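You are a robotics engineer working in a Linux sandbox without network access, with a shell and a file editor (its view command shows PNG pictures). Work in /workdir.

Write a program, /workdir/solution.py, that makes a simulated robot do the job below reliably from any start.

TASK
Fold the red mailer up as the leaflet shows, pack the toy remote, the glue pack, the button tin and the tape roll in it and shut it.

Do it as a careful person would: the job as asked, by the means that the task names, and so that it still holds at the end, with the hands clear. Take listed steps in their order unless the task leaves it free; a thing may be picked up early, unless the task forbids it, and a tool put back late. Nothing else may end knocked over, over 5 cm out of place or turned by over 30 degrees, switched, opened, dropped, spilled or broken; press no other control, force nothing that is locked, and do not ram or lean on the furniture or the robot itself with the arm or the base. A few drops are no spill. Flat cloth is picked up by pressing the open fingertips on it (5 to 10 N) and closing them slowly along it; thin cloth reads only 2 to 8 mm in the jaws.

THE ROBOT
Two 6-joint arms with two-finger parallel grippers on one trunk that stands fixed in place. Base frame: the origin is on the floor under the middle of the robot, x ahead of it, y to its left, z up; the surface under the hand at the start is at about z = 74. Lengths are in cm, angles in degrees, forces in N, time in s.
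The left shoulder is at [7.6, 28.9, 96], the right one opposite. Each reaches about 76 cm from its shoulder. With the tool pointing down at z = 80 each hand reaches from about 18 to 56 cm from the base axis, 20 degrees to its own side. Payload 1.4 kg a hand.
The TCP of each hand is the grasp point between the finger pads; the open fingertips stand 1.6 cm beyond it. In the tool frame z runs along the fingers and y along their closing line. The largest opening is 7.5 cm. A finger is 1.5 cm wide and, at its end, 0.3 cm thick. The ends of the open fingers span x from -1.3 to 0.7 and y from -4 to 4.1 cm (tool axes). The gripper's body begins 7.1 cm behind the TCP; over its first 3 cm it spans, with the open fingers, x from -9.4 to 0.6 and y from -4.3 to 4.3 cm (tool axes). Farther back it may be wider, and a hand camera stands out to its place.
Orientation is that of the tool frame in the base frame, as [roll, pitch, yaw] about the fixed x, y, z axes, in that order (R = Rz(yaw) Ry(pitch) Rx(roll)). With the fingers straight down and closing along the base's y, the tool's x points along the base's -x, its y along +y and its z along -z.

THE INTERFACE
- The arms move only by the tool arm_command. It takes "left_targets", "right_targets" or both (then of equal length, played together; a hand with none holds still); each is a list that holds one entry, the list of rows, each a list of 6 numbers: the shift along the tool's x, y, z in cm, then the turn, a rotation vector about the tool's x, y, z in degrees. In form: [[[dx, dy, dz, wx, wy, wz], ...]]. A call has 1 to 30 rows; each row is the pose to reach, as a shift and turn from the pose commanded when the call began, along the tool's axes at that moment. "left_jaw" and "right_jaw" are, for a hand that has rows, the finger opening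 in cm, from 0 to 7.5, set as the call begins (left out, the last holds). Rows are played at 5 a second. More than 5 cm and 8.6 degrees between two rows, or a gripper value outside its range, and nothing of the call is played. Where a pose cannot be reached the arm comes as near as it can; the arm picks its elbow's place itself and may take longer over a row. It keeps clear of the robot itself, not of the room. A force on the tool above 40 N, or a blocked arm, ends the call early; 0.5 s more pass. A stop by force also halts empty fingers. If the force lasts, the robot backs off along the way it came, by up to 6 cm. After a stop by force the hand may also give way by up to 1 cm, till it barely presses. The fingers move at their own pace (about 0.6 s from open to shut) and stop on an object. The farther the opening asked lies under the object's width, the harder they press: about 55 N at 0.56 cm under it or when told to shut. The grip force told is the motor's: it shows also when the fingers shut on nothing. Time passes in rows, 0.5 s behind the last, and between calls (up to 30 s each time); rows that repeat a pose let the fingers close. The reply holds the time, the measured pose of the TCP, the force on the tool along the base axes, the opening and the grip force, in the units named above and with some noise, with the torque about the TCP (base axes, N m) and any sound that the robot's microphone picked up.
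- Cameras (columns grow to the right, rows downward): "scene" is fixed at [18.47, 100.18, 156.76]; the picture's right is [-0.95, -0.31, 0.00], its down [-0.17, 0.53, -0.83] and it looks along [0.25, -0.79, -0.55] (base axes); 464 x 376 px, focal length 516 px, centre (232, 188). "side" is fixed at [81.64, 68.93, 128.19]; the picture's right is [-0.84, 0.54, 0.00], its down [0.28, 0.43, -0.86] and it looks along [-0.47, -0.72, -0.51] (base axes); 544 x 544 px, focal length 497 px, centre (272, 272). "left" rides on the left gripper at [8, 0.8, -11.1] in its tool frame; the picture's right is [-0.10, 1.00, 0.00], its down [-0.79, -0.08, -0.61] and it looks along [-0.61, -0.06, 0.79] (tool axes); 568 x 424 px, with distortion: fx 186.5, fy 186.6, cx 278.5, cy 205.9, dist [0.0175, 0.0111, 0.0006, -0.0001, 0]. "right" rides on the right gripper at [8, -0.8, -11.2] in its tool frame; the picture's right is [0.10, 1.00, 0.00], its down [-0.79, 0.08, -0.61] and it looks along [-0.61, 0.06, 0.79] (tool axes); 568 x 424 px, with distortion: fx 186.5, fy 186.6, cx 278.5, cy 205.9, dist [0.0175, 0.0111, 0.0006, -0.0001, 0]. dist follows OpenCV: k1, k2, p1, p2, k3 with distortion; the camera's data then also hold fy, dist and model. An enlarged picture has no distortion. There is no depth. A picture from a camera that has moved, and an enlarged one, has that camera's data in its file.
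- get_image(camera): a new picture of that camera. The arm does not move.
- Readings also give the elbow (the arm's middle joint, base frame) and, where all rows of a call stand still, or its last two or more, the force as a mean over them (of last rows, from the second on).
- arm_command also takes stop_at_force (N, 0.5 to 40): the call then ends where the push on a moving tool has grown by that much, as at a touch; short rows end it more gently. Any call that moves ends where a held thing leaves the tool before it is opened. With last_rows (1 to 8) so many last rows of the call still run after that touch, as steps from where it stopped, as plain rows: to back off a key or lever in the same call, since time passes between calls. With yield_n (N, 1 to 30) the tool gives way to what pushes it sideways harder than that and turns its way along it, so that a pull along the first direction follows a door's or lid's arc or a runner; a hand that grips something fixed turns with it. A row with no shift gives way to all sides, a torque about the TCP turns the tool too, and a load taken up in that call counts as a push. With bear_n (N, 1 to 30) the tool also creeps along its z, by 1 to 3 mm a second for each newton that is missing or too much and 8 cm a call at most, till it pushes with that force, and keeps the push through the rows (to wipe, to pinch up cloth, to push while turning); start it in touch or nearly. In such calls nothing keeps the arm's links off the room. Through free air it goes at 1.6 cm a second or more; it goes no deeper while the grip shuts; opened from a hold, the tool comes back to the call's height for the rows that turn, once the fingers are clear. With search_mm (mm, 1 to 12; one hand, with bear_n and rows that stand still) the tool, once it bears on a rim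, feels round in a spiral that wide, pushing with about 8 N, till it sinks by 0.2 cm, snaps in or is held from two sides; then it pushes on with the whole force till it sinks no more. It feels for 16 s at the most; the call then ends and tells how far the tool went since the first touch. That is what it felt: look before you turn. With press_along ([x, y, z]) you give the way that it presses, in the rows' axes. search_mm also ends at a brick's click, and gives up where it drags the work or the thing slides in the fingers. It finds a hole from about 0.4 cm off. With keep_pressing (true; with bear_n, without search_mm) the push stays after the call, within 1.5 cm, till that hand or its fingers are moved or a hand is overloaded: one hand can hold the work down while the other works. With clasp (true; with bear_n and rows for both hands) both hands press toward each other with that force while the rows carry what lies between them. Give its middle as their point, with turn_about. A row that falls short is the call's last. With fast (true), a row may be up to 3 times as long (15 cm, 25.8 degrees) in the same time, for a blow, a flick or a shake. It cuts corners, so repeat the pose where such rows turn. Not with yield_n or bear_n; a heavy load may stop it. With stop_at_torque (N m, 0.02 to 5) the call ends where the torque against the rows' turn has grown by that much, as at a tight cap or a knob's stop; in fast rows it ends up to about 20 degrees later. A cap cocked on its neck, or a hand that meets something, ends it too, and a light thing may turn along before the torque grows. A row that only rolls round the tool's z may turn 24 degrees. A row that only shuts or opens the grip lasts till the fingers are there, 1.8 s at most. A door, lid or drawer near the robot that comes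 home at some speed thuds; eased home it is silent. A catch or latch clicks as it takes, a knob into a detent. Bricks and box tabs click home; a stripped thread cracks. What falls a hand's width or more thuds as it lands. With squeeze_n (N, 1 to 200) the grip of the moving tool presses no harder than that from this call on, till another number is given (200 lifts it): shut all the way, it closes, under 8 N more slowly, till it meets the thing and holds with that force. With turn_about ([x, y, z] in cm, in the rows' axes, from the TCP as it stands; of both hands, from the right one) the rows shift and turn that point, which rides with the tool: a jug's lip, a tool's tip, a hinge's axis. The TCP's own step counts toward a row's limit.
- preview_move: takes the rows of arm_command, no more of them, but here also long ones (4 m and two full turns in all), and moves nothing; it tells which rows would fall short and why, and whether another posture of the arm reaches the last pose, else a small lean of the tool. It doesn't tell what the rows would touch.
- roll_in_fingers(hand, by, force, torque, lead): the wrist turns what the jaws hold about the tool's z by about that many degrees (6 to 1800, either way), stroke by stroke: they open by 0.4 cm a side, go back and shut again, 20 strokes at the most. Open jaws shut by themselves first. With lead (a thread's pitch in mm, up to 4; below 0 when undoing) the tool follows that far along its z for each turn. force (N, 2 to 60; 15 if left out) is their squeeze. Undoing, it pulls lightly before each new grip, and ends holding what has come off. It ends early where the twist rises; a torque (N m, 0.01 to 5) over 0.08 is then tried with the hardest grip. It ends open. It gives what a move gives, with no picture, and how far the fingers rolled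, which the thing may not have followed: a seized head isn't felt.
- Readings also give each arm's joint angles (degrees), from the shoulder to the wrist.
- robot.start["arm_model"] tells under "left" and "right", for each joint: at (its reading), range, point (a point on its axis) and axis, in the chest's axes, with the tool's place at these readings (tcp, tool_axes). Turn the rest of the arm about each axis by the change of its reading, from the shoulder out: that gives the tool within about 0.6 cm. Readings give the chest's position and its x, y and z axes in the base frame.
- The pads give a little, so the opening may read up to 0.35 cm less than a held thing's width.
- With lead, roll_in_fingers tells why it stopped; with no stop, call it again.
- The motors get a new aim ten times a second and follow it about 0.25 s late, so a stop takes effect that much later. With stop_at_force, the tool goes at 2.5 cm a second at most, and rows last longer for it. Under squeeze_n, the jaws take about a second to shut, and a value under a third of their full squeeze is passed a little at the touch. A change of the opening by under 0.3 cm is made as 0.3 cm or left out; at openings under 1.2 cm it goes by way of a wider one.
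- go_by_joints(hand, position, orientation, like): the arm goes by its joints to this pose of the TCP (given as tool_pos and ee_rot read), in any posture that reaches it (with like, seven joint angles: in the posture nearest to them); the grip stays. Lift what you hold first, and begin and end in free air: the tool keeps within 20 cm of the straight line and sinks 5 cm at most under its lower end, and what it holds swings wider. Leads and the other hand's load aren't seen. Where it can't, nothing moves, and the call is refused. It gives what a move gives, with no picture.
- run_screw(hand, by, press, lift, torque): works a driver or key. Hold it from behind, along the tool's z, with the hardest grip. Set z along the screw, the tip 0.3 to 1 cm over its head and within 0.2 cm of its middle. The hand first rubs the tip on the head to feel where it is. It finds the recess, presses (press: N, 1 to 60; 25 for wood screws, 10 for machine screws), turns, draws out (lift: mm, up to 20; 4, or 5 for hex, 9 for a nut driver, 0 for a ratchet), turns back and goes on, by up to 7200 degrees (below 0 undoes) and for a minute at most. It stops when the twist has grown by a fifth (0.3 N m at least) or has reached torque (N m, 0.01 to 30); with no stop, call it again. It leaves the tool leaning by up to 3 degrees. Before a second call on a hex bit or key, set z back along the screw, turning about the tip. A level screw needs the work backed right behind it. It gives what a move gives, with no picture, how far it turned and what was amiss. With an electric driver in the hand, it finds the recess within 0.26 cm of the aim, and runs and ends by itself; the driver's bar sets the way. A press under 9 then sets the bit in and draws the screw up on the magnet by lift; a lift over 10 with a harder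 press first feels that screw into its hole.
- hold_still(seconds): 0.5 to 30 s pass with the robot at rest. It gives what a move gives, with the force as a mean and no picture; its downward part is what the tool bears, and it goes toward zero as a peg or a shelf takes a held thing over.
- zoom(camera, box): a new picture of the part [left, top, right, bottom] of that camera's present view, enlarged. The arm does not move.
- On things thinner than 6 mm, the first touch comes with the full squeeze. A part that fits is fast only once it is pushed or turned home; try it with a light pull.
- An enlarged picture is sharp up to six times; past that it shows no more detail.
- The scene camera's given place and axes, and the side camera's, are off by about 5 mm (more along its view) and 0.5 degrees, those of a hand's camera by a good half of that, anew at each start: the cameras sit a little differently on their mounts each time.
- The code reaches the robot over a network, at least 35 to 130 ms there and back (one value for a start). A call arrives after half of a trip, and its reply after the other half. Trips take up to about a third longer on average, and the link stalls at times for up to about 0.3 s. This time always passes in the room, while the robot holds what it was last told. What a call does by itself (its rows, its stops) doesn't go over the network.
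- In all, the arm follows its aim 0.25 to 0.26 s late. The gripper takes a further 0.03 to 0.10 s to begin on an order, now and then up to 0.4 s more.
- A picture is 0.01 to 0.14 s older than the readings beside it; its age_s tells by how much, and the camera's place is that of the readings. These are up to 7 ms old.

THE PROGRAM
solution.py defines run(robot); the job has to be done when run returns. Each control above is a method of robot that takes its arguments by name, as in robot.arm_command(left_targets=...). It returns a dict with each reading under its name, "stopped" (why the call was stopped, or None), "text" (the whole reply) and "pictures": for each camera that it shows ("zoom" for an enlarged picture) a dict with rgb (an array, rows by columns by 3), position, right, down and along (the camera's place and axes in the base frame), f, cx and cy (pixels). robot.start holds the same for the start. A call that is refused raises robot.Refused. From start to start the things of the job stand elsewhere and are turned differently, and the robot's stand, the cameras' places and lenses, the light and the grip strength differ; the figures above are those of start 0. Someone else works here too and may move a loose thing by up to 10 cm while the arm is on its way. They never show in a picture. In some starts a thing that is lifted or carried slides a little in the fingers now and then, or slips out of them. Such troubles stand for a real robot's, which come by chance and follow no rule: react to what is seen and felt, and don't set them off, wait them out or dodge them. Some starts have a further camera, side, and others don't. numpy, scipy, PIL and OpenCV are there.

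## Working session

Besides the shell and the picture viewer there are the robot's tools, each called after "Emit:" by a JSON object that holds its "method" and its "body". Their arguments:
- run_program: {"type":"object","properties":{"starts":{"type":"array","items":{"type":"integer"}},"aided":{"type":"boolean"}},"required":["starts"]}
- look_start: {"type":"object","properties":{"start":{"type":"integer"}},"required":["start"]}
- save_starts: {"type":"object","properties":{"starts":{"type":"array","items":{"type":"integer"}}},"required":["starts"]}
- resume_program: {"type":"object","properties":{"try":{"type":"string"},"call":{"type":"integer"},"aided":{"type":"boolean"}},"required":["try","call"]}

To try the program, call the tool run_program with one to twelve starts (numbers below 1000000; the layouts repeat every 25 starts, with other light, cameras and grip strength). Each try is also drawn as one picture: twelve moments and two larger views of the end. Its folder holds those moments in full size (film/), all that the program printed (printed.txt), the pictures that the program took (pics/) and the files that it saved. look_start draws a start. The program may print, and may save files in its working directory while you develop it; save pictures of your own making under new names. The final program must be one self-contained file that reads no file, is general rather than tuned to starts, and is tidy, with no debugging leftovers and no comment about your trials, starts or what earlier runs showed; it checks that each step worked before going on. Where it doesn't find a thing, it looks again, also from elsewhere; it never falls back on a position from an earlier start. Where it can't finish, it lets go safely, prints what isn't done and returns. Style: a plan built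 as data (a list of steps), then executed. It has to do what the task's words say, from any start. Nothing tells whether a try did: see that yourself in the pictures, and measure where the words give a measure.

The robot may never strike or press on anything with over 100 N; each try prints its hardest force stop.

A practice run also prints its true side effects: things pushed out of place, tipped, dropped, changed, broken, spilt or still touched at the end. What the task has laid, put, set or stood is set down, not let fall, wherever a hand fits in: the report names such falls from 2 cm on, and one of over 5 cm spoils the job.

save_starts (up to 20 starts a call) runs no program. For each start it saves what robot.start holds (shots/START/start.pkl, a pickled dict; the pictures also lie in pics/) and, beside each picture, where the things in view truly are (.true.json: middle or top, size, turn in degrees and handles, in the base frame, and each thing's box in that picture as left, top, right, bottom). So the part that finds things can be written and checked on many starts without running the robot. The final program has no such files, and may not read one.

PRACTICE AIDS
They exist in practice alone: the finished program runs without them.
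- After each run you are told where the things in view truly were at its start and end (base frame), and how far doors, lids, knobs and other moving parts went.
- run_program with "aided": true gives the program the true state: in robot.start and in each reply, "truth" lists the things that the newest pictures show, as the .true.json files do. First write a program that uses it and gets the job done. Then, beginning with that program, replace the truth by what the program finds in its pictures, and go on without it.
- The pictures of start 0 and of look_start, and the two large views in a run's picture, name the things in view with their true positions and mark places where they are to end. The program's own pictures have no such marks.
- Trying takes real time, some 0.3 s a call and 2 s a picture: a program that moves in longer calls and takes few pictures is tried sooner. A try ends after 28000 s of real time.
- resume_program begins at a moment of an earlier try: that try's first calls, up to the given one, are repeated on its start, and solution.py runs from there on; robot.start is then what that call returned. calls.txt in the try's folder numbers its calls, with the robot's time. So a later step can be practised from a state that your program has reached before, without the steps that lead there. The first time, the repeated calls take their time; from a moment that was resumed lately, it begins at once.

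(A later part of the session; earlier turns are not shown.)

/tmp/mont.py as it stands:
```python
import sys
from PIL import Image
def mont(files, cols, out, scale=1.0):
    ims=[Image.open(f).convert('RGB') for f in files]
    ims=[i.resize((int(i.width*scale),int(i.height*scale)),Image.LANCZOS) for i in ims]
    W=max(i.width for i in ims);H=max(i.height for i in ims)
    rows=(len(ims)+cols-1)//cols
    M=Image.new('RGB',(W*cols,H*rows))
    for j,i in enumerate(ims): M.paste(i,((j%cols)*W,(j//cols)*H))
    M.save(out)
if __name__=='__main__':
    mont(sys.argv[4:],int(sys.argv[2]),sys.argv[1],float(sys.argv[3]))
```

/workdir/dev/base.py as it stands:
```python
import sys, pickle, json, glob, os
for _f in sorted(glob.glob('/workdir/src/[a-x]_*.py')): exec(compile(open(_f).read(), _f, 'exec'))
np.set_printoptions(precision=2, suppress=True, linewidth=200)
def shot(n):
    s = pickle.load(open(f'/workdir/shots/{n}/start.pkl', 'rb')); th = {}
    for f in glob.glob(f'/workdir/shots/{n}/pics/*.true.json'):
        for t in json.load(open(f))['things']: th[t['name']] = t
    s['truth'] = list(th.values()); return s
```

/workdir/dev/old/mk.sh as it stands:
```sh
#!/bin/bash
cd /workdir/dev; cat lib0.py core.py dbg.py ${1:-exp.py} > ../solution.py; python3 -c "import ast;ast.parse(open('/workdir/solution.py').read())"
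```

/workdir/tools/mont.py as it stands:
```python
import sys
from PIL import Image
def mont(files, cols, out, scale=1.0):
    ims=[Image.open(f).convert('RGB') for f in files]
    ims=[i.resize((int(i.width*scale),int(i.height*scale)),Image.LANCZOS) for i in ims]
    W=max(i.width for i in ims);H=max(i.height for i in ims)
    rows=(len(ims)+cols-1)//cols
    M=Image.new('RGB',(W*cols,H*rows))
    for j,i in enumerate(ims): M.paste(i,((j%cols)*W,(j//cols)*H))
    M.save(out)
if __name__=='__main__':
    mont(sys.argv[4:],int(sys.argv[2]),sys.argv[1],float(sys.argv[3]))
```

```bash
cd /workdir; cat src/c_arm.py; cat dev/dbg.py
```

```text
# ---------------------------------------------------------------- the arms

JOINTS = [0, 1, 3, 4, 5, 6]
PLAY = np.array([0.39, 0.36, 0.25, 0.55, 0.6, 0.65])          # degrees that friction holds a free joint back by
DRAG = np.array([0.1, 0.11, 0.12, 0.3, 1.0, 0.7])             # and more for each N m that its motor gives
SAG = np.array([0, -0.015, -0.035, -0.1, -0.25, 0])           # degrees it trails by for each N m of the arm's weight
LEAD = np.array([0, 0, 0, 0.45, 0.45, 0.45])                  # rows by which a joint follows later than the shoulder
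GIVE = np.degrees(1 / np.array([80, 80, 80, 10, 10, 10.]))     # degrees a joint gives for each N m
FLEX = 0.1 * GIVE                                             # the give that the readings do not show
FREE = np.zeros(6)                                            # a push is a force (N) and a moment (N cm)
TIP = np.array([0, 0, 1.6])                                   # between the fingertips, tool frame


def read_pose(reply, side):
    return pose(reply[side + '_tool_pos'], Rotation.from_euler('xyz', reply[side + '_ee_rot'], degrees=True).as_matrix())


class Linkage:
    """Forward and inverse kinematics of one arm, from the model that the robot gives."""

    def __init__(self, start, side):
        model, chest = start['arm_model'][side], np.array(start['chest position'])
        self.q0 = np.array(model['at'])[JOINTS]
        self.range = np.array(model['range'])[JOINTS]
        self.point = np.array(model['point'])[JOINTS] + chest
        self.axis = np.array([unit(model['axis'][i]) for i in JOINTS])
        self.tool = pose(np.array(model['tcp']) + chest, squared(model['tool_axes']))
        wrist = self.point[5] + self.axis[5] * (self.axis[5] @ (self.point[4] - self.point[5]))
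        self.wrist = at(inv(self.tool), wrist)
        self.roll = self.tool[:3, :3].T @ self.axis[5]
        self.normal = self.axis[1] * np.sign(self.axis[1] @ np.cross(Z, self.point[1] - self.point[0]))
        out = np.cross(self.normal, Z)
        self.azimuth = math.atan2(out[1], out[0])
        plane = [complex((p - self.point[0]) @ out, p[2]) for p in (*self.point[1:4], wrist)]
        self.shoulder, self.links = plane[0], np.diff(plane)
        self.hand = cmath.phase(complex(self.axis[5] @ out, self.axis[5][2]))
        self.swing = math.acos(self.axis[5] @ self.normal)
        self.signs = np.sign([self.axis[0][2], *(self.axis[1:4] @ self.normal), -np.cross(self.axis[4], self.axis[5]) @ self.normal])

    def forward(self, q):
        """The tool's pose, and a point and the direction of each joint's axis."""
        R, shift, points, axes = np.eye(3), np.zeros(3), [], []
        for axis, point, angle in zip(self.axis, self.point, np.radians(q - self.q0)):
            points.append(R @ point + shift)
            axes.append(R @ axis)
            R = R @ cv2.Rodrigues(axis * angle)[0]
            shift = points[-1] - R @ point
        return pose(shift, R) @ self.tool, np.array(points), np.array(axes)

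    def inverse(self, T):
        """Joint angles for a pose, and the margin (degrees) to the nearest limit, below zero if out of reach."""
        wrist, roll = at(T, self.wrist) - self.point[0] * (1, 1, 0), T[:3, :3] @ self.roll
        azimuth = math.atan2(wrist[1], wrist[0])
        c, s = math.cos(azimuth), math.sin(azimuth)
        pitch = self.hand - cmath.phase(complex(roll[0] * c + roll[1] * s, roll[2]))
        upper, fore, last = self.links
        span = complex(wrist[0] * c + wrist[1] * s, wrist[2]) - last * cmath.exp(-1j * pitch) - self.shoulder
        cosine = (abs(span) ** 2 - abs(upper) ** 2 - abs(fore) ** 2) / (2 * abs(upper) * abs(fore))
        elbow = cmath.phase(fore / upper) + math.acos(min(0.985, max(-1, cosine)))
        lift = cmath.phase((upper + fore * cmath.exp(-1j * elbow)) / span)
        swing = math.acos(min(1, max(-1, roll[1] * c - roll[0] * s))) - self.swing
        turns = np.array([azimuth - self.azimuth, lift, elbow, pitch - lift - elbow, swing])
        R = cv2.Rodrigues(Z * turns[0])[0] @ cv2.Rodrigues(self.normal * pitch)[0]
        R = R @ cv2.Rodrigues(self.axis[4] * self.signs[4] * swing)[0]
        rest = R.T @ T[:3, :3] @ self.tool[:3, :3].T
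        spin = math.atan2(np.array([rest[2, 1] - rest[1, 2], rest[0, 2] - rest[2, 0], rest[1, 0] - rest[0, 1]]) @ self.axis[5],
                          np.trace(rest) - 1)
        q = wrap(self.q0 + np.degrees(np.append(turns * self.signs, spin)))
        return q, min(np.min(q - self.range[:, 0]), np.min(self.range[:, 1] - q), 100 * (0.985 - cosine))


def joint_torques(points, axes, where, force):
    """Torque (N m) on each joint from a force at a place."""
    arm = where - points
    return (axes[:, 0] * (arm[:, 1] * force[2] - arm[:, 2] * force[1]) + axes[:, 1] * (arm[:, 2] * force[0] - arm[:, 0] * force[2])
            + axes[:, 2] * (arm[:, 0] * force[1] - arm[:, 1] * force[0])) / 100


def weight_torques(T, points, axes):
    """Torque on each joint from the arm's own weight."""
    masses = (((points[1] + points[2]) / 2, 1.2, 1), ((points[2] + points[3]) / 2, 0.9, 2), (points[4], 0.8, 3),
              (at(T, [-4.4, 0, -9]), 0.7, 5))
    return sum(joint_torques(points, axes, centre, -9.8 * mass * Z) * (np.arange(6) <= last) for centre, mass, last in masses)


class Arm(Linkage):
    """One arm: its readings, what it was last told, and how its true pose departs from the readings."""

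    def __init__(self, start, side):
        super().__init__(start, side)
        self.side, self.sign = side, 1 if side == 'right' else -1
        self.errors = np.zeros(24)                            # joint offsets, joint flex, camera mount, arm mount
        self.read_in(start)
        self.told, self.goal, self.planned = self.read.copy(), self.read.copy(), self.q.copy()
        self.heading, self.play, self.push, self.jaw, self.contact = np.zeros(6), 2 * PLAY, FREE, self.width, TIP

    def read_in(self, reply):
        self.q = np.array(reply[self.side + '_joint angles'])[JOINTS]
        self.read = read_pose(reply, self.side)
        self.force, self.moment = np.array(reply[self.side + '_force']), np.array(reply[self.side + '_moment'])
        self.width = reply[self.side + '_gripper_width']

    def true_pose(self, q, errors, load=0):
        """Where the tool is at these joint readings, under a load given as joint torques."""
        bent = q + errors[:6] + errors[6:12] * weight_torques(*self.forward(q)) + FLEX * load
        middle = pose([42, 0, TABLE])
        return middle @ nudge(errors[18:]) @ inv(middle) @ self.forward(bent)[0]

    def load(self):
        """Torque on each joint from what the tool touches, as far as it exceeds the joint's friction."""
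        lag = self.inverse(self.read)[0] - self.inverse(self.told)[0]
        return (lag - np.clip(lag, -self.play, self.play)) / GIVE

    def pressing(self):
        """The force with which the fingertips push, reckoned from how far the joints lag."""
        T, points, axes = self.forward(self.q)
        lag = self.inverse(self.told)[0] - self.inverse(self.read)[0] - self.play * self.heading
        lever = np.cross(axes, at(T, self.contact) - points) / 100 * (GIVE / self.play)[:, None]
        return np.linalg.lstsq(lever, lag / self.play, rcond=None)[0]

    def now(self):
        return self.true_pose(self.q, self.errors, self.load()) @ inv(self.forward(self.q)[0]) @ self.read

    def solve(self, goal, push=FREE):
        """Joint readings at which the tool is truly at goal while it pushes, the torques of that push, and the margin."""
        q, margin = self.inverse(goal)
        for _ in range(2):
            T, points, axes = self.forward(q)
            torques = joint_torques(points, axes, at(T, self.contact), push[:3]) + axes @ push[3:] / 100
            q, margin = self.inverse(T @ inv(self.true_pose(q, self.errors, -torques)) @ goal)
        return q, torques, margin

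    def orders(self, aims):
        """The poses to tell for a run of aims, with the slow wrist joints led ahead."""
        aimed, q = np.array(aims).transpose(1, 0, 2)
        aimed = aimed + LEAD * np.diff(q, axis=0, append=q[-1:])
        return [self.forward(row)[0] for row in np.clip(aimed, self.range[:, 0] + 2.5, self.range[:, 1] - 2.5)]


class Rig:
    """Moves the arms to true poses, making up for friction, sag and the give of the joints."""

    def __init__(self, robot):
        self.robot = robot
        self.arms = {side: Arm(robot.start, side) for side in SIDES}
        self.slips = 0

    def call(self, name, **arguments):
        reply = getattr(self.robot, name)(**arguments)
        if 'left_tool_pos' in reply:
            for arm in self.arms.values():
                arm.read_in(reply)
        return reply

    def wait(self, seconds):
        self.call('hold_still', seconds=seconds)

    def move(self, paths, jaws=None, step=3.0, turn=7.0, hold=0, **options):
        """Plays paths {side: [pose or (pose, push)]} together and eases into their ends; tells whether all rows were played."""
        legs = {}
        for side, path in paths.items():
            arm, path = self.arms[side], path if isinstance(path, list) else [path]
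            legs[side] = [(arm.goal, arm.push)] + [p if isinstance(p, tuple) else (p, FREE) for p in path]
            if not arm.push.any():
                arm.planned = arm.q
        count = max(map(len, legs.values()))
        legs = {side: path + path[-1:] * (count - len(path)) for side, path in legs.items()}
        rows = {side: [] for side in paths}
        for i in range(count - 1):
            sizes = np.array([(*gap(path[i][0], path[i + 1][0]), np.linalg.norm((path[i][1] - path[i + 1][1])[:3]))
                              for path in legs.values()])
            parts = max(1, math.ceil((sizes / (step, turn, 5)).max() - 1e-6))
            shares = list(np.arange(1, parts + 1) / parts)
            if i == count - 2 and (sizes[:, :2] / parts > (0.7, 2.5)).any():
                shares[-1:] = 1 - 0.4 / parts, 1 - 0.1 / parts, 1
            for side, path in legs.items():
                (A, a), (B, b) = path[i:i + 2]
                rows[side] += [self.row(self.arms[side], blend(A, B, s), a + s * (b - a)) for s in shares]
        for side, width in (jaws or {}).items():
            self.arms[side].jaw = options[side + '_jaw'] = float(width)
        return self.play({side: self.arms[side].orders(aims + aims[-1:] * hold) for side, aims in rows.items()}, options)

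    def row(self, arm, goal, push):
        """The joint readings to aim at so that the arm comes to goal and pushes there, and those it will then have."""
        q, torques, arm.margin = arm.solve(goal, push)
        arm.heading = np.clip(arm.heading + (q - arm.planned) / 0.15, -1, 1)
        weight = weight_torques(*arm.forward(q))
        arm.goal, arm.push, arm.planned, arm.play = goal, push, q, PLAY + DRAG * abs(torques - weight)
        return q + GIVE * torques + arm.play * arm.heading + SAG * weight, q

    def play(self, poses, options):
        rows = {side: [self.arms[side].told] for side in poses}
        for targets in zip(*poses.values()):
            sizes = [gap(done[-1], target) for done, target in zip(rows.values(), targets)]
            parts = max(1, math.ceil((np.array(sizes) / (4.8, 8.4)).max()))
            for done, target in zip(rows.values(), targets):
                done += [blend(done[-1], target, s) for s in np.arange(1, parts + 1) / parts]
        count = len(next(iter(rows.values())))
        for first in range(1, count, 30):
            arguments = dict(options)
            for side, path in rows.items():
                arm = self.arms[side]
                shifts = [inv(arm.told) @ T for T in path[first:first + 30]]
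                arguments[side + '_targets'] = [[[*D[:3, 3].tolist(), *rotvec(D[:3, :3]).tolist()] for D in shifts]]
                arm.told = path[first:first + 30][-1]
            reply = self.call('arm_command', **arguments)
            if reply['stopped'] and 'left the tool' in reply['text']:
                self.slips += 1
                row = min(first + int(re.search(r'row (\d+)', reply['text'])[1]) - 1, count - 1)
                rest = {side: rows[side][row:] if side in rows else [arm.told] * (count - row) for side, arm in self.arms.items()}
                for arm in self.arms.values():
                    arm.told = arm.read.copy()
                return self.play(rest, options)
            halted = [side for side in SIDES if reply['stopped'] or any(key.startswith(side + ' hand out of') for key in reply)]
            for arm in map(self.arms.get, halted):
                arm.told, arm.goal, arm.planned, arm.push = arm.read.copy(), arm.now(), arm.q.copy(), FREE
            if halted:
                return False
        return True

import pickle, os
from PIL import Image
np.set_printoptions(precision=2, suppress=True, linewidth=200)
def campose(c): return pose(c['position'], squared([c['right'], c['down'], c['along']]))
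def proj(c, T, P):
    q = at(inv(T), P); return np.stack([c['cx'] + c['f'] * q[..., 0] / q[..., 2], c['cy'] + c['f'] * q[..., 1] / q[..., 2]], -1)
TNAME = {'front wall': 'front', 'back wall': 'back', 'lid': 'lid', 'tuck flap': 'tuck'}
for _s in SIDES:
    for _a, _b in (('front ear', 'front ear'), ('back ear', 'back ear'), ('outer wall', 'outer'), ('wall top', 'top'), ('inner wall', 'inner'), ('lid wing', 'wing')): TNAME[_s + ' ' + _a] = _s + ' ' + _b
SHORT = lambda n: ''.join(w[0] for w in n.split()).upper() if ' ' in n else n
class Dev(Rig):
    slips = 0
    def __init__(s, robot, start=None):
        s.robot = robot; st = start or robot.start
        s.arms = {side: Arm(st, side) for side in SIDES}; s.calls = 0; s.log = []; s.ang = {}; s.states = {}
        s.fixed = {k: {a: b for a, b in c.items() if a != 'rgb'} for k, c in st['pictures'].items() if k in ('scene', 'side')}
    def call(s, name, **kw):
        r = Rig.call(s, name, **kw); s.calls += 1
        if 'left_tool_pos' in r:
            for line in r['text'].split('\n'):
                key = line.split(':')[0]
                if not (key.startswith(('left_', 'right_', 'chest')) or key == 't' or 'joints allow' in key or 'stops so far' in key or not key): print('  !! call', s.calls, line[:170])
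            if 'out of reach' in r['text']: raise SystemError('short row')
            s.log.append({k: dict(told=a.told.copy(), q=a.q, F=a.force, m=a.moment, head=a.heading.copy()) for k, a in s.arms.items()})
        return r
    def row(s, arm, goal, push):
        T = Rig.row(s, arm, goal, push)
        if arm.margin < 0: print('  IK', arm.side, 'margin %.0f' % arm.margin, arm.planned.round(0))
        return T
    def go(s, left=None, right=None, left_jaw=None, right_jaw=None, **kw):
        return s.move({k: v for k, v in (('left', left), ('right', right)) if v is not None}, {k: v for k, v in (('left', left_jaw), ('right', right_jaw)) if v is not None}, **kw)
    def snap(s, name, p=(0, 0, 4), size=50, cam='side', M=None):
        p = at(s.M, p); c = s.fixed[cam]; T = campose(c); u, v = proj(c, T, p); h = size * c['f'] / at(inv(T), p)[2] / 2
        W, H = 2 * c['cx'], 2 * c['cy']
        r = s.call('zoom', camera=cam, box=[int(max(0, u - h)), int(max(0, v - h * H / W)), int(min(W, u + h)), int(min(H, v + h * H / W))])
        Image.fromarray(r['pictures']['zoom']['rgb']).save('s%03d_%s.png' % (s.calls, name)); s.tell(r, name); return r
    def tell(s, r, name=''):
        if 'DRY' in globals(): s.ang = {k: (83 if name in ('free', 'grasp') else 20) if k == 'front' else 45 for k in PANELS}
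        t = r.get('truth') or []; m = [x for x in t if x['name'] == 'red mailer']; s.things = {x['name']: x for x in t}
        seen = {TNAME[x['name'][11:]]: x['now'] for x in t if 'now' in x}; s.ang.update(seen)
        if m: s.seenM = on_table(*m[0]['centre'][:2], m[0]['yaw'])
        print('  [%d %s]' % (s.calls, name), ' '.join('%s=%.0f' % (SHORT(k), seen[k]) for k in PANELS if abs(seen.get(k, 0)) >= 0.5), *[(*x['centre'], x['yaw'], x['tilt']) for x in m])
    def sync(s): s.M = s.seenM
    def where(s, *sides, tip=TIP):
        for k in sides:
            a = s.arms[k]; M = s.M
            print('   %s tip' % k[0], at(inv(M) @ a.now(), tip), 'goal', at(inv(M) @ a.goal, tip), 'P', (M[:3, :3].T @ a.pressing()).round(1), 'w', a.width, 'lag', (a.inverse(a.told)[0] - a.q).round(1), 'F', (M[:3, :3].T @ a.force).round(1))
    def T(s, p, z, x, tip=TIP, push=None):
        R = aim(z, x); T = s.M @ pose(np.array(p, float) - R @ np.array(tip), R)
        return T if push is None else (T, s.M[:3, :3] @ np.array(push, float))
    def mark(s, name):
        s.wait(0.5); robot = s.robot; s.robot = None; pickle.dump({**s.__dict__, "arms": {k: a.__dict__ for k, a in s.arms.items()}}, open("state_%s.pkl" % name, "wb")); s.robot = robot; print('== mark', name, 'call', s.calls)
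def begin(robot):
    G = Dev(robot); G.tell(robot.start); G.sync()
    for k, a in G.arms.items():
        a.errors = pickle.load(open('/workdir/runs/006_start9/x_%s.pkl' % k, 'rb')); a.goal = a.now()
    return G
def resume(robot, path):
    G = Dev.__new__(Dev); G.__dict__.update(pickle.load(open(path, 'rb'))); G.robot = robot
    for k, d in list(G.arms.items()): G.arms[k] = Arm.__new__(Arm); G.arms[k].__dict__.update({'contact': TIP, 'play': 2 * PLAY, **d})
    for a in G.arms.values(): a.push = np.r_[a.push, 0, 0, 0][:6]
    return G
def hand(M, side, point, spin=0, tilt=0, pitch=0, tip=TIP, push=None, moment=(0, 0, 0)):
    """Written for the right hand, mirrored for the left."""
    m = np.array([1 if side == 'right' else -1, 1, 1])
    Q = rot(X, pitch) @ rot(Y, tilt) @ rot(Z, spin)
    R = aim(Q @ -Z * m, Q @ -Y * m)
    T = M @ pose(np.array(point, float) * m - R @ (np.array(tip, float) * (1, m[0], 1)), R)
    return T if push is None else (T, np.r_[M[:3, :3] @ (np.array(push, float) * m), M[:3, :3] @ (np.array(moment, float) * m * m[0])])
def peek(G, cam, name, p, size=12):
    a = G.arms[cam]; s = 1 if cam == 'left' else -1
    C = a.now() @ pose([8, 0.8 * s, -11.15], squared([[-0.1 * s, 1, 0], [-0.79, -0.08 * s, -0.61], [-0.61, -0.06 * s, 0.79]]))
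    q = at(inv(C) @ G.M, p); u, v = 278.5 + 186.5 * q[0] / q[2], 206 + 186.5 * q[1] / q[2]; h = size * 186.5 / q[2] / 2
    r = G.call('zoom', camera=cam, box=[int(max(0, u - h)), int(max(0, v - h * .75)), int(min(568, u + h)), int(min(424, v + h * .75))])
    Image.fromarray(r['pictures']['zoom']['rgb']).save('s%03d_%s.png' % (G.calls, name)); G.tell(r, name); return r
```

```bash
cd /workdir; cat dev/ops.py; cat dev/exp.py; cat dev/mk.sh
```

```text
OTHER = dict(left='right', right='left')
def H(G, *a, **k): return hand(G.M, *a, **k)
def park(G, side, z=14): return H(G, side, (24, -2, z), 0, 15, 10)
def drag(G, x, y, yaw):
    for k in SIDES: G.arms[k].contact = TIP
    for i in range(3):
        A, B = G.M, on_table(x, y, yaw); print('   drag', gap(A, B))
        if gap(A, B)[0] < 1.2 and gap(A, B)[1] < 3: break
        P = lambda M, k, z, f=0: hand(M, k, (8.5, 0, z), 0, 12, 8, push=(0, 0, -f))
        G.move({k: P(A, k, 4) for k in SIDES}, {k: 0 for k in SIDES}); G.move({k: [P(A, k, 0.3), P(A, k, 0.3, 7)] for k in SIDES}, step=1)
        d = lambda k: 0.3 * 7 * unit(at(B, (8.5 * G.arms[k].sign, 0, 0)) - at(A, (8.5 * G.arms[k].sign, 0, 0)))
        Q = lambda M, k: (P(M, k, 0.3)[0], np.r_[d(k) - 7 * Z, 0, 0, 0])
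        G.move({k: [Q(A, k), Q(B, k), P(B, k, 0.3, 7), P(B, k, 0.3), P(B, k, 4)] for k in SIDES}, step=1); G.snap('drag'); G.sync()
I4 = np.eye(4)
def spot(panel, point, **ang):
    ang = {k.replace('_', ' ') if k in ('front', 'back', 'lid', 'tuck') else 'right ' + k.replace('_', ' '): v for k, v in ang.items()}
    T = panel_poses(I4, ang)[panel if panel in MIDDLE_PANELS else 'right ' + panel]
    return T if point is None else at(T, point)
def attach(G, side, panel, point, z, x, tip=TIP, push=(0, 0, 0), moment=(0, 0, 0), **ang):
    P = spot(panel, None, **ang); m = np.array([1 if side == 'right' else -1, 1, 1])
    R = aim(P[:3, :3] @ z * m, P[:3, :3] @ x * m)
    return G.M @ pose(at(P, point) * m - R @ (np.array(tip, float) * (1, m[0], 1)), R), np.r_[G.M[:3, :3] @ (np.array(push, float) * m), G.M[:3, :3] @ (np.array(moment, float) * m * m[0])]

def seer(G, side, p, size=30, *more):
    def see(n): G.snap(n, (G.arms[side].sign * p[0], *p[1:]), size=size); G.where(side, tip=G.arms[side].contact); G.where(*more)
    return see
def need(ok, what):
    if not ok and 'DRY' not in globals(): raise SystemError(what)
def HOLD(G, side, z=0.3, f=0, su=0, sv=0):
    G.arms[side].contact = TIP; return H(G, side, (-1, -3.5, z), 0, 38, -8, push=(-su, -sv, -f))
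def nip_ear(G, side, top=32, N=4.5, w=4.5, v=-7.4):
    o = OTHER[side]; a = G.arms[side]; see = seer(G, side, (12, -7, 2), 24); edge, r = 15.35, 4.85
    a.contact = np.array((0, -a.sign * w / 2, 1.6)); hold = lambda s=0: HOLD(G, o, 0.3, 20, s)
    P = lambda u, z, fu=0, fz=0: H(G, side, (u, v, z), 0, 15, -3, (0, -w / 2, 1.6), (-fu, 0, -fz))
    A = lambda e, k=1: P(edge - r + r * cos(e), r * sin(e), k * N * cos(e), k * N * sin(e) * 0.5)
    G.move({o: [HOLD(G, o, 9), HOLD(G, o, 1.5)], side: [P(edge + 1.5, 8), P(edge + 1.2, 1)]}, {o: 0, side: w}); G.move({o: [HOLD(G, o), hold()]}, step=1)
    for i in range(4):
        G.move({side: [P(edge + 0.85, 0), P(edge + 0.75, 0, 0, 1.5), P(edge, 0, 2, 1.5), P(edge, 0, N, 1.5), P(edge, 0, N, 1)], o: [hold(), hold(), hold(), hold(N / 2)]}, step=0.4, hold=1); G.where(side, tip=a.contact)
        G.move({side: [A(e) for e in (1, 2.5, 5, 9, 14, 20, 26, top)]}, hold=1); see('lift')
        held = a.pressing() @ G.M[:3, 0] * -a.sign > N / 2
        G.move({side: [A(top * 0.7), A(top * 0.4, 0.7), A(top * 0.4, 0), P(edge + 1.5, 1)] if held else [A(top, 0), P(edge + 1.5, 3), P(edge + 1.2, 1)], o: [hold(N / 2), hold(2), hold()]}, step=0.8); see('down')
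        if held: break
        N = 3.5
def WALL(G, side, w, r=3.2, f=0, m=0, up=0, su=0, sv=0):
    u, t = G.__dict__.get('grip', {}).get(side, (5.5, 44))
    G.arms[side].contact = np.array((0.6, 0, 1.6))
    return H(G, side, (u, -5.4 - r * cos(w), 0.15 + r * sin(w) + up), 90, t, 90 - w, (0.6, 0, 1.6), (-su, sv, -f), (-m, 0, 0))
def bend(w): return min(0.55 * w + 5, 1.1 * w)
def raise_front(G, side, top=35, g=0):
    o = OTHER[side]; a = G.arms[side]; see = seer(G, side, (7, -6, 3), 30); a.contact = TIP
    def E(w=0, e=50, k=1):
        F = k * bend(w) / 2.8 / 2
        return attach(G, side, 'front ear', (12.7, -8.2, 0.15), (-cos(g), sin(g), 0), -Y, push=(0, F * sin(w), F * cos(w)), moment=(-k * bend(w) / 2, 0, 0), front=w, front_ear=e)
    S = lambda u, z, fu=0, fz=0: H(G, side, (u, -8.2, z), 0, 36, -5, (0, -1.3, 1.6), (-fu, 0, -fz))
    G.move({side: [S(16.6, 1.5), S(16.2, 0.2), S(15.6, 0.2, 1, 1), S(14.9, 0.2, 1, 1)]}, {side: 2.6}, step=0.4)
    G.move({side: [S(14.2, 0.7), E()]}, step=0.6); see('under')
    G.move({side: [E()]}, {side: 0}, hold=4); see('pinch'); need(a.width > 0.1, 'no ear')
    G.move({side: [E(w, 50 + w / 2.2) for w in np.linspace(0, top, 7)]}, hold=3); see('raised')
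    G.move({side: [E(25, 55, 0.5), E(15, 45, 0), E(15, 35, 0)]}); T = E(15, 35, 0)[0]
    G.move({side: [T, T, T @ pose([0, 0, -4])]}, {side: 2.6}); see('free')
def take_front(G, side, p=30, t=44):
    o = OTHER[side]; a = G.arms[side]; see = seer(G, side, (3, -6, 3), 36)
    def S(v, z, w, fv=0, fz=0, u=5.5, x=0.6):
        a.contact = np.array((x, a.sign * w / 2, 1.6)); return H(G, side, (u, v, z), 90, t, p, (x, w / 2, 1.6), (0, fv, fz))
    edge = lambda e: np.array([-5.4 - 5.75 * cos(e), 5.75 * sin(e)]); ft = lambda e: 0.75 * bend(e) / 5.75
    hold = lambda s=0: HOLD(G, o, 0.3, 20, 0, s)
    G.move({side: [S(-10.5, 8, 4, u=12), S(-11.5, 6, 4), S(-12.2, 3, 4)]}, {side: 4})
    for w in (4, 2.8):
        e0 = G.ang['front']; d = min(2.55, (edge(e0)[1] - 0.5) / cos(p)); lead = d * np.array([sin(p), -cos(p)]); print('   overlap', d)
        L = lambda e, k=1: S(*(edge(e) + lead), w, k * ft(e) * sin(e), k * ft(e) * cos(e))
        G.move({side: [S(-12.2, 2.2, w), S(-11.9, 0.5, w), L(e0, 0)]}, {side: w}, step=0.7); see('under')
        G.move({side: [L(e) for e in np.linspace(e0 + 8, 90 - p, 5)], o: [hold(3)]}, step=0.6, hold=3); see('up')
        if w == 4: G.move({side: [L(45, 0.6), L(30, 0.2), L(24, 0), S(-12.2, 2.2, w)], o: [hold()]}, step=0.7); see('down')
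    r = 5.75 - d; w0 = 90 - p
    G.move({side: [WALL(G, side, w0, r, 3, 35)]}, {side: 0}, step=0.6, hold=3); see('grasp'); need(a.width > 0.1, 'no wall')
    G.move({o: [HOLD(G, o), HOLD(G, o, 11), park(G, o)], side: [WALL(G, side, w0, r, 8, 35)]}); see('alone')
    return r
def overbend(G, side, r):
    a = G.arms[side]; see = seer(G, side, (0, -6, 3), 36)
    top = max(w for w in range(110, 143) if a.solve(WALL(G, side, w)[0])[2] > 4); print('top', top)
    for ww in ((70, 90), (110, 125), (top,)):
        G.move({side: [WALL(G, side, w, r, 12, bend(w) + 12 * r * cos(w)) for w in ww]}); see('w%d' % ww[-1])
    G.wait(10)
    G.move({side: [WALL(G, side, w, r, 8, max(0, 1.3 * (w - 84))) for w in (125, 105, 85)]}); see('back')
    G.move({side: [WALL(G, side, 85, r)]}, {side: 2.5}, hold=2); see('open'); G.sync()
    G.move({side: [WALL(G, side, 85)]}, hold=1); G.move({side: [WALL(G, side, 85)]}, {side: 0}, hold=3); G.move({side: [WALL(G, side, 88, f=8)]}); see('hold')
def front_ear(G, side, top=157, w=88):
    a = G.arms[side]; a.contact = TIP; see = seer(G, side, (10, -4, 3), 30, OTHER[side])
    E = lambda e, s=2.3, m=0: attach(G, side, 'front ear', (14.3, -5.4 - s, 0.15), (0.2, 1, 0), -X, moment=(0, 0, m), front=w, front_ear=e)
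    G.move({side: [E(12, 11)]}, {side: 4.5})
    G.move({side: [E(12)]}, step=2); G.move({side: [E(12)]}, {side: 0}, hold=3); see('grasp')
    G.move({side: [E(e, m=e / 18) for e in np.linspace(12, top, 9)]}, turn=8, hold=5); see('folded')
    G.move({side: [E(e) for e in np.linspace(top, 88, 5)]}, turn=8); G.move({side: [E(88), E(88), E(88, 11)]}, {side: 3.5}); see('free')
def back_ear(G, side, top=163):
    o = OTHER[side]; a = G.arms[side]; a.contact = TIP; see = seer(G, side, (10, 6, 3), 30, o)
    def A(e, r=3.4):
        f = min(e, 150) / 60
        return H(G, side, spot('back ear', (10.5 + r, 7.4, -0.3), back_ear=e), 0, np.interp(e, (15, 120), (40, 5)), 0, push=(-f * sin(e), 0, f * cos(e)))
    G.move({side: [H(G, side, (17.5, 7.4, 11), 0, 30, 0), H(G, side, (17.5, 7.4, 2), 0, 40, 0)], o: [WALL(G, o, 86), WALL(G, o, 84, up=3)]}, {side: 0}); see('lifted')
    G.move({side: [H(G, side, (16.8, 7.4, 0.7), 0, 40, 0), A(15)]}, step=0.8); see('under')
    G.move({o: [WALL(G, o, 84), WALL(G, o, 92, f=10, m=15)]}, step=1); see('down')
    G.move({side: [A(e) for e in np.linspace(15, top, 11)]}, step=1, turn=4, hold=5); see('folded')
    G.move({side: [A(140), A(115), A(90), A(75), A(75, 9)]}, step=1.5); see('free')


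def hold_front(G, side, w=85):
    G.grip = {**G.__dict__.get('grip', {}), side: (7, 38)}; see = seer(G, side, (3, -5, 3), 30)
    G.move({side: [WALL(G, side, w, up=9), WALL(G, side, w, up=4)]}, {side: 3}); G.move({side: [WALL(G, side, w)]}, step=1.5)
    G.move({side: [WALL(G, side, w)]}, {side: 0}, hold=3); see('hold'); need(G.arms[side].width > 0.1, 'no wall')
def drop_front(G, side, w=85):
    G.move({side: [WALL(G, side, w)]}); G.move({side: [WALL(G, side, w)] * 2 + [WALL(G, side, w, up=5), WALL(G, side, w, up=9)]}, {side: 3})
def STRIP(G, side, u, z, t, fu=0, fz=0):
    G.arms[side].contact = TIP; return H(G, side, (u, -0.5, z), 0, t, np.interp(u, (14, 19), (33, 0)), push=(fu, 0, -fz))
def prelift(G, side):
    o = OTHER[side]; see = seer(G, side, (15, 0, 3), 30, o); P = lambda *x: STRIP(G, side, *x)
    G.move({side: [P(24.5, 11, 40), P(24.5, 2, 40)], o: [WALL(G, o, 86), WALL(G, o, 84, up=4)]}, {side: 0})
    G.move({side: [P(23.5, 1.2, 40), P(21.3, 1.1, 40)]}, step=0.8)
    G.move({o: [WALL(G, o, 84), WALL(G, o, 90, f=12, m=10)]}, step=1)
    G.move({side: [P(20.3, 3, 40, -0.3, -1), P(19, 4.6, 40, -0.6, -1)]}, step=0.8, hold=2); see('bent')
    G.move({side: [P(20.5, 2.5, 40), P(21.5, 1.3, 40), P(24.5, 1.8, 40), P(25, 9, 35)]}, step=1.2); see('free')
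def BACK(G, side, w, p, f=0, m=0, su=0, out=0, h=2.7, s=2.5):
    G.arms[side].contact = TIP; point = (10.5, 5.4 + h * cos(w) - s * sin(w) - out * sin(p), 0.15 + h * sin(w) + s * cos(w) + out * cos(p))
    return H(G, side, point, 0, 0, p, push=(-su, 0, -f), moment=(m + f * (point[1] - 5.4), 0, 0))
def raise_back(G, side, top=88):
    o = OTHER[side]; a = G.arms[side]; see = seer(G, side, (5, 5, 5), 40, o); w = 0
    low = lambda w: min(p for p in range(-30, 20, 2) if a.solve(BACK(G, side, w, p)[0])[2] > 5)
    p = low(0); G.move({side: [BACK(G, side, 0, 10, out=10), BACK(G, side, 0, p, out=4)]}, {side: 3})
    for i in range(3):
        p = max(low(w), w + 48 - top); end = min(top, w + 48 - p); print('   grasp', w, p, end)
        G.move({side: [BACK(G, side, w, p)]}, step=1.5); G.move({side: [BACK(G, side, w, p)]}, {side: 0}, hold=3); see('pinch'); need(a.width > 0.1, 'no ear')
        G.move({side: [BACK(G, side, x, p + x - w, 8, 0.7 * min(bend(x), 1.1 * (x - w))) for x in np.linspace(w, end, 8)]}, hold=3); see('up')
        if end == top: break
        rest = 0.57 * (end - 10)
        G.move({side: [BACK(G, side, x, p + x - w, 4, 0.7 * (x - rest)) for x in np.linspace(end, rest, 4)]}); G.move({side: [BACK(G, side, rest, p + rest - w)]}, {side: 3}, hold=2); see('rest'); w = rest
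def close_side(G, side, hold):
    o = OTHER[side]; see = seer(G, side, (10, 0, 4), 26, o); P = lambda *x: STRIP(G, side, *x)
    G.move({side: [P(25, 9, 35), P(24.5, 2, 40), P(23.5, 1.1, 40), P(21.3, 1.1, 40)], o: [hold(0)]}, {side: 0}, step=2); see('under')
    legs = ([(19.5, 3.8, 40, -0.5, -1), (16.6, 6.5, 35, -1.3, -0.9), (13.6, 7.8, 28, -1.5, -0.5), (11.2, 8.2, 20, -1.5)],
            [(9.3, 7.7, 15, -2.2, 0.8), (8.5, 7.1, 12, -2.5, 2.2), (8.0, 6.3, 10, -1.5, 3)], [(8.1, 5.2, 8, 0, 4), (8.6, 3.9, 4, 2.5, 2.5)], [(9.2, 3.5, -4, 4, 1.5), (9.7, 3.3, -10, 5, 1)], [(9.7, 3.3, -10, 8, 1)])
    for leg in legs: G.move({side: [P(*x) for x in leg], o: [hold(-leg[-1][3] / 2)]}, step=0.7, turn=5, hold=2); see('roll')
    G.move({side: [P(9.6, 3.3, -10), P(8, 4, -5), P(7.5, 8, 5), P(12, 12, 15)], o: [hold(0)]}, step=1.2); see('free')
def run(robot):
    G = resume(robot, '/workdir/runs/051_start9/state_lears.pkl'); G.M = G.seenM
    prelift(G, 'left'); hold_front(G, 'left', 90); drop_front(G, 'right', 90); G.move({'left': [WALL(G, 'left', 88, f=8)]}); G.snap('swap'); G.sync()
    front_ear(G, 'right'); back_ear(G, 'right'); prelift(G, 'right'); G.sync(); G.mark('ears')
    raise_back(G, 'right'); G.mark('back')
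    drop_front(G, 'left')
    close_side(G, 'left', lambda s: BACK(G, 'right', 88, 48, 16, 30, s)); G.mark('left')
#!/bin/bash
cd /workdir; cat src/[a-x]_*.py dev/dbg.py dev/ops.py dev/${1:-exp.py} > solution.py; python3 -c "import ast;ast.parse(open('/workdir/solution.py').read())"
```

```bash
cd /workdir; cat dev/dry.py; cat dev/q.py; ls runs/053_start9 runs/051_start9 | head -120
```

```text
exec(open('/workdir/dev/base.py').read()); exec(open('/workdir/dev/model.py').read())
class Fake:
    class Refused(Exception): pass
    def __init__(s, n):
        s.start = shot(n); s.K = {k: Linkage(s.start, k) for k in SIDES}; s.G = None
        s.T = {k: read_pose(s.start, k) for k in s.K}; s.jaw = {k: 7.5 for k in s.K}; s.t = 0; s.n = 0
    def reply(s):
        r = dict(stopped=None, text='t: 0', t=s.t, pictures={}, truth=[])
        for k in s.K:
            q = s.K[k].inverse(s.T[k])[0]; F = s.K[k].forward(q)[0]; r[k + '_tool_pos'] = F[:3, 3]; r[k + '_ee_rot'] = Rotation.from_matrix(F[:3, :3]).as_euler('xyz', degrees=True)
            r[k + '_joint angles'] = np.insert(q, 2, 0); r[k + '_force'] = [0, 0, 0]; r[k + '_moment'] = [0, 0, 0]; r[k + '_gripper_width'] = s.jaw[k]; r[k + '_finger_force'] = 0
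        return r
    def arm_command(s, **kw):
        s.n += 1; T0 = dict(s.T); N = max(len(kw[k + '_targets'][0]) for k in s.K if k + '_targets' in kw); worst = (9,); body = (9,)
        for i in range(N):
            for k in s.K:
                if k + '_targets' in kw: s.T[k] = T0[k] @ nudge(kw[k + '_targets'][0][i]); s.jaw[k] = kw.get(k + '_jaw', s.jaw[k])
            if i % 3 == 0 or i == N - 1:
                S = {k: parts(s.K[k], s.T[k], s.jaw[k])[0] for k in s.K}; LK = ('motor', 'j4', 'fore', 'upper')
                C = {k: [np.vstack([P[::1 if l else 3] for n, P in S[k].items() if (n in LK) == l]) for l in (False, True)] for k in S}
                for l1 in (0, 1):
                    tree = cKDTree(C['left'][l1])
                    for l2 in (0, 1): worst = min(worst, (tree.query(C['right'][l2], distance_upper_bound=9)[0].min() - (0, 0.7, 1.7)[l1 + l2], i, ('hands', 'hand-link', 'links')[l1 + l2]))
                for k in S:
                    P = np.vstack([S[k][n] for n in S[k] if n not in ('upper', 'fore')])
                    body = min(body, (np.maximum(P[:, 0] - 16.5, P[:, 2] - 85.8).min(), k, i), (np.maximum(np.hypot(S[k]['cam'][:, 0] - 6, abs(S[k]['cam'][:, 1]) - 30) - 5.5, S[k]['cam'][:, 2] - 100).min(), k, i))
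        if body[0] < 0.7: print('  BODY call', s.n, '%.1f %s row %d' % body)
        if worst[0] < float(os.environ.get("GAP", 2)): print('  ARMS call', s.n, 'gap %.1f row %d %s' % worst)
        return s.reply()
    def hold_still(s, **kw): s.n += 1; return s.reply()
    def zoom(s, **kw): s.n += 1; return dict(pictures={'zoom': {'rgb': np.zeros((8, 8, 3), np.uint8)}}, truth=[])
    def get_image(s, camera): s.n += 1; return dict(pictures={camera: s.start['pictures'][camera]}, truth=[])
if __name__ == '__main__':
    os.makedirs('/tmp/dry', exist_ok=True); os.chdir('/tmp/dry')
    g = {'DRY': True}; exec(open('/workdir/solution.py').read(), g); F = Fake(int(sys.argv[1]))
    old = g['resume']; moved = len(sys.argv) > 2
    def res(robot, path):
        G = old(robot, path); F.n = G.calls
        for k, a in G.arms.items(): F.T[k] = a.told.copy(); F.jaw[k] = a.jaw
        if moved: G.M = on_table(*map(float, sys.argv[2:5]))
        return G
    if len(sys.argv) > 2: g['Dev'].sync = lambda s: setattr(s, 'M', on_table(*map(float, sys.argv[2:5])) if s.calls else s.seenM)
    row = g['Dev'].row; low = {}
    def checked(s, arm, goal, push):
        pp = parts(F.K[arm.side], goal, arm.jaw)[0]; tip = at(goal, TIP)
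        for n, P in pp.items():
            z = P[(P - tip) @ goal[:3, 2] < -3][:, 2]
            if len(z) and z.min() < TABLE + 1 and low.get((F.n, n), 99) > z.min() + 0.5: low[F.n, n] = z.min(); print('  TABLE call', F.n + 1, arm.side, n, '%.1f' % (z.min() - TABLE))
        return row(s, arm, goal, push)
    g['Dev'].row = checked
    g['resume'] = res; g['run'](F)
exec(open('/workdir/dev/base.py').read()); exec(open('/workdir/dev/model.py').read())
_d=open('/workdir/dev/dbg.py').read(); exec(_d[_d.index('def hand('):_d.index('def peek(')])
_o=open('/workdir/dev/ops.py').read(); I4=np.eye(4); exec(_o[_o.index('def spot('):_o.index('def attach(')])
KS={k:Linkage(shot(9),k) for k in SIDES}
import itertools
def cloud(k,T,jaw):
    pp,q,m=parts(KS[k],T,jaw); return np.vstack([P[::2] for P in pp.values()]),m
def armgap(A,B): return min(cKDTree(a).query(b,distance_upper_bound=12)[0].min() for a in A for b in B)
AR={k:Arm(shot(9),k) for k in SIDES}; LK=('motor','j4','fore','upper')
def told(k,goal,contact=TIP):
    a=AR[k]; a.contact=np.array(contact,float); T,push=goal if isinstance(goal,tuple) else (goal,FREE)
    q,tq,m=a.solve(T,push); return a.forward(q+GIVE*tq)[0]
def clouds(k,T,jaw):
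    pp,q,m=parts(KS[k],T,jaw); return [np.vstack([P[::1 if l else 3] for n,P in pp.items() if (n in LK)==l]) for l in (False,True)],m
def room(A,B): return min(cKDTree(a[l1]).query(b[l2],distance_upper_bound=12)[0].min()-(0,.7,1.7)[l1+l2] for a in A for b in B for l1 in (0,1) for l2 in (0,1))
runs/051_start9:
calls.txt
film
film.png
pics
printed.txt
s019_lift.png
s021_down.png
s024_under.png
s026_pinch.png
s028_raised.png
s031_free.png
s035_under.png
s037_up.png
s039_down.png
s041_under.png
s043_up.png
s045_grasp.png
s047_alone.png
s049_w90.png
s051_w125.png
s053_w141.png
s056_back.png
s058_open.png
s062_hold.png
s067_grasp.png
s070_folded.png
s073_free.png
s075_lifted.png
s077_under.png
s079_down.png
s081_folded.png
s083_free.png
solution.py
state_front.pkl
state_lears.pkl
state_raised.pkl

runs/053_start9:
calls.txt
film
film.png
pics
printed.txt
s110_a.png
s112_b.png
s114_c.png
s116_f5.png
s118_f8.png
s120_f11.png
s122_free.png
solution.py
state_click.pkl
```

View /workdir/start0/pics/000_side.png

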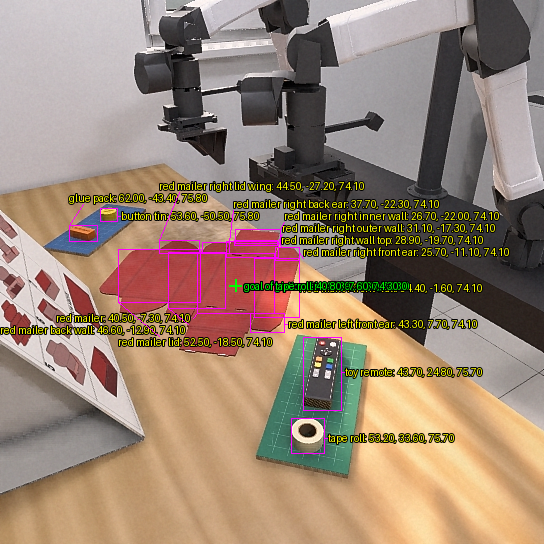

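```bash
cd /workdir; python3 tools/mont.py /tmp/m.png 2 0.8 runs/051_start9/s083_free.png runs/053_start9/s122_free.png; cat dev/model.py; cat dev/base.py
```

```text
# dev only: clearance model and viewer
from scipy.spatial import cKDTree
from PIL import Image
def _box(x0,x1,y0,y1,z0,z1,s=0.8):
    g=[np.linspace(a,b,max(2,int(abs(b-a)/s)+1)) for a,b in ((x0,x1),(y0,y1),(z0,z1))]
    P=np.stack(np.meshgrid(*g,indexing='ij'),-1); m=np.ones(P.shape[:3],bool); m[1:-1,1:-1,1:-1]=False; return P[m]
def _cyl(a,b,r,s=1.2):
    a,b=np.array(a,float),np.array(b,float); d=unit(b-a); e=unit(np.cross(d,[.3,.5,.81])); f=np.cross(d,e)
    t=np.linspace(0,1,max(2,int(np.linalg.norm(b-a)/s)+1)); an=np.linspace(0,2*np.pi,max(6,int(6.28*r/s)),endpoint=False)
    ring=np.outer(np.cos(an),e)+np.outer(np.sin(an),f)
    return np.vstack([(a+np.outer(t,b-a))[:,None]+r*ring[None]][0].reshape(-1,3).tolist()+[*(a+r*.5*ring),*(b+r*.5*ring),a,b])
_F=[]
for t in np.arange(0,7.31,0.3):
    xl=np.interp(t,[0,0.4,3.7,5.2,6.1,7.3],[-0.7,-1.1,-4.0,-6.2,-9.3,-9.3]); xr=np.interp(t,[0,7.3],[0.6,1.0]); th=np.interp(t,[0,2,3,5,6,7.3],[0.27,0.55,0.8,1.6,2.2,2.3])
    for x in np.linspace(xl,xr,max(3,int((xr-xl)/0.4)+1)): _F+=[(x,0,1.6-t),(x,th,1.6-t)]
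_F=np.array(_F); _B=_box(-9.2,0.8,-4.4,4.4,-5.8,-8.2); _W=np.vstack([_cyl((-4.4,0,-8),(-4.4,0,-19.7),2.9),_box(-9.3,-7,-1.4,1.4,-8,-10.8)])
_C=np.vstack([_box(7.3,10,-1.9,1.9,-10.6,-13.4),_cyl((-1.5,0,-12.8),(7.5,0,-12),0.5)])
def parts(K,T,jaw):
    q,m=K.inverse(T); F,p,a=K.forward(q); W=at(F,K.wrist); o=-a[4]*np.sign(a[4]@(W-p[4]))
    return {'f+':at(F,_F+[0,jaw/2,0]),'f-':at(F,_F*[1,-1,1]-[0,jaw/2,0]),'body':at(F,_B),'wrist':at(F,_W),'cam':at(F,_C),
      'motor':_cyl(W+3*o,W+8.8*o,3.0),'j4':_cyl(p[3]-3.5*a[3],p[3]+3.5*a[3],3.2),'fore':_cyl(p[3],p[2],3.6,1.6),'upper':_cyl(p[1],p[2],4.2,2.5)},q,m
def panel_dist(P,poses):
    out={}
    for n,T in poses.items():
        q=at(inv(T),P); o=PANELS[n][3]; lo,hi=o.min(0),o.max(0)
        near=(np.abs(q[:,2]-.15)<3)&(q[:,0]>lo[0]-3)&(q[:,0]<hi[0]+3)&(q[:,1]>lo[1]-3)&(q[:,1]<hi[1]+3)
        if not near.any(): continue
        q=q[near]; h=cv2.convexHull(o.astype(np.float32))[:,0].astype(float); e=np.roll(h,-1,0)-h; nn=np.stack([e[:,1],-e[:,0]],1)/np.linalg.norm(e,axis=1)[:,None]
        d=np.maximum(0,((q[:,None,:2]-h[None])*nn[None]).sum(-1).max(1)); out[n]=float(np.hypot(d,np.maximum(0,np.abs(q[:,2]-.15)-.15)).min())
    return out
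def clear(KS,hands,M,ang,lim=1.0):
    S={k:parts(KS[k],*v) for k,v in hands.items()}; poses=panel_poses(M,ang); msg=[]
    for k,(pp,q,m) in S.items():
        if m<4: msg.append('%s LIMIT %.0f %s'%(k[0],m,q.round(0)))
        for n,P in pp.items():
            if n in('upper','elbow'): continue
            if n[0]!='f' or n=='fore':
                if P[:,2].min()<TABLE+1.2: msg.append('%s.%s/table %.1f'%(k[0],n,P[:,2].min()-TABLE))
            for pn,d in panel_dist(P,poses).items():
                if d<lim: msg.append('%s.%s/%s %.1f'%(k[0],n,pn.replace('right ','R').replace('left ','L'),d))
    if len(S)==2:
        best=min((cKDTree(P).query(Q)[0].min(),a,b) for a,P in S['left'][0].items() for b,Q in S['right'][0].items())
        if best[0]<5: msg.append('ARMS %.1f %s-%s'%best)
    return msg,S
def draw(S,M,ang,view,size=330,scale=6.,mid=(0,0,9)):
    az,el=view; d=M[:3,:3]@np.array([sin(az)*cos(el),-cos(az)*cos(el),sin(el)]); r=M[:3,:3]@np.array([cos(az),sin(az),0]); u=np.cross(d,r); c=at(M,mid)
    px=lambda P: (np.stack([(P-c)@r,-(P-c)@u],1)*scale+size/2).astype(np.int32)
    im=np.full((size,size,3),255,np.uint8); items=[]
    for n,T in panel_poses(M,ang).items():
        P=at(T,np.c_[PANELS[n][3],np.full(len(PANELS[n][3]),.15)]); items.append(((P.mean(0)-c)@d-(30 if n=='floor' and el>5 else 0),px(P),(230,90,90)))
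    for k,(pp,q,m) in S.items():
        for n,P in pp.items(): items.append(((P.mean(0)-c)@d,cv2.convexHull(px(P))[:,0],(90,170,90) if k=='left' else (90,120,220)))
    for _,P,col in sorted(items,key=lambda t:t[0]):
        o=im.copy(); cv2.fillPoly(o,[P],col); im=cv2.addWeighted(o,.55,im,.45,0); cv2.polylines(im,[P],True,(0,0,0),1,cv2.LINE_AA)
    return im
def sheet(cases,KS,M,views=((0,0),(90,0),(0,89)),out='/tmp/a.png',cols=2,**kw):
    ims=[]
    for name,hands,ang in cases:
        msg,S=clear(KS,hands,M,ang); print(name,'|',' ; '.join(msg),'|',*[s[1].round(0) for s in S.values()])
        im=np.hstack([draw(S,M,ang,v,**kw) for v in views]); cv2.putText(im,name,(4,14),0,.5,(0,0,0),1); ims.append(im)
    while len(ims)%cols: ims.append(ims[0]*0)
    Image.fromarray(np.vstack([np.hstack(ims[i:i+cols]) for i in range(0,len(ims),cols)])).save(out)
import sys, pickle, json, glob, os
for _f in sorted(glob.glob('/workdir/src/[a-x]_*.py')): exec(compile(open(_f).read(), _f, 'exec'))
np.set_printoptions(precision=2, suppress=True, linewidth=200)
def shot(n):
    s = pickle.load(open(f'/workdir/shots/{n}/start.pkl', 'rb')); th = {}
    for f in glob.glob(f'/workdir/shots/{n}/pics/*.true.json'):
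        for t in json.load(open(f))['things']: th[t['name']] = t
    s['truth'] = list(th.values()); return s
```

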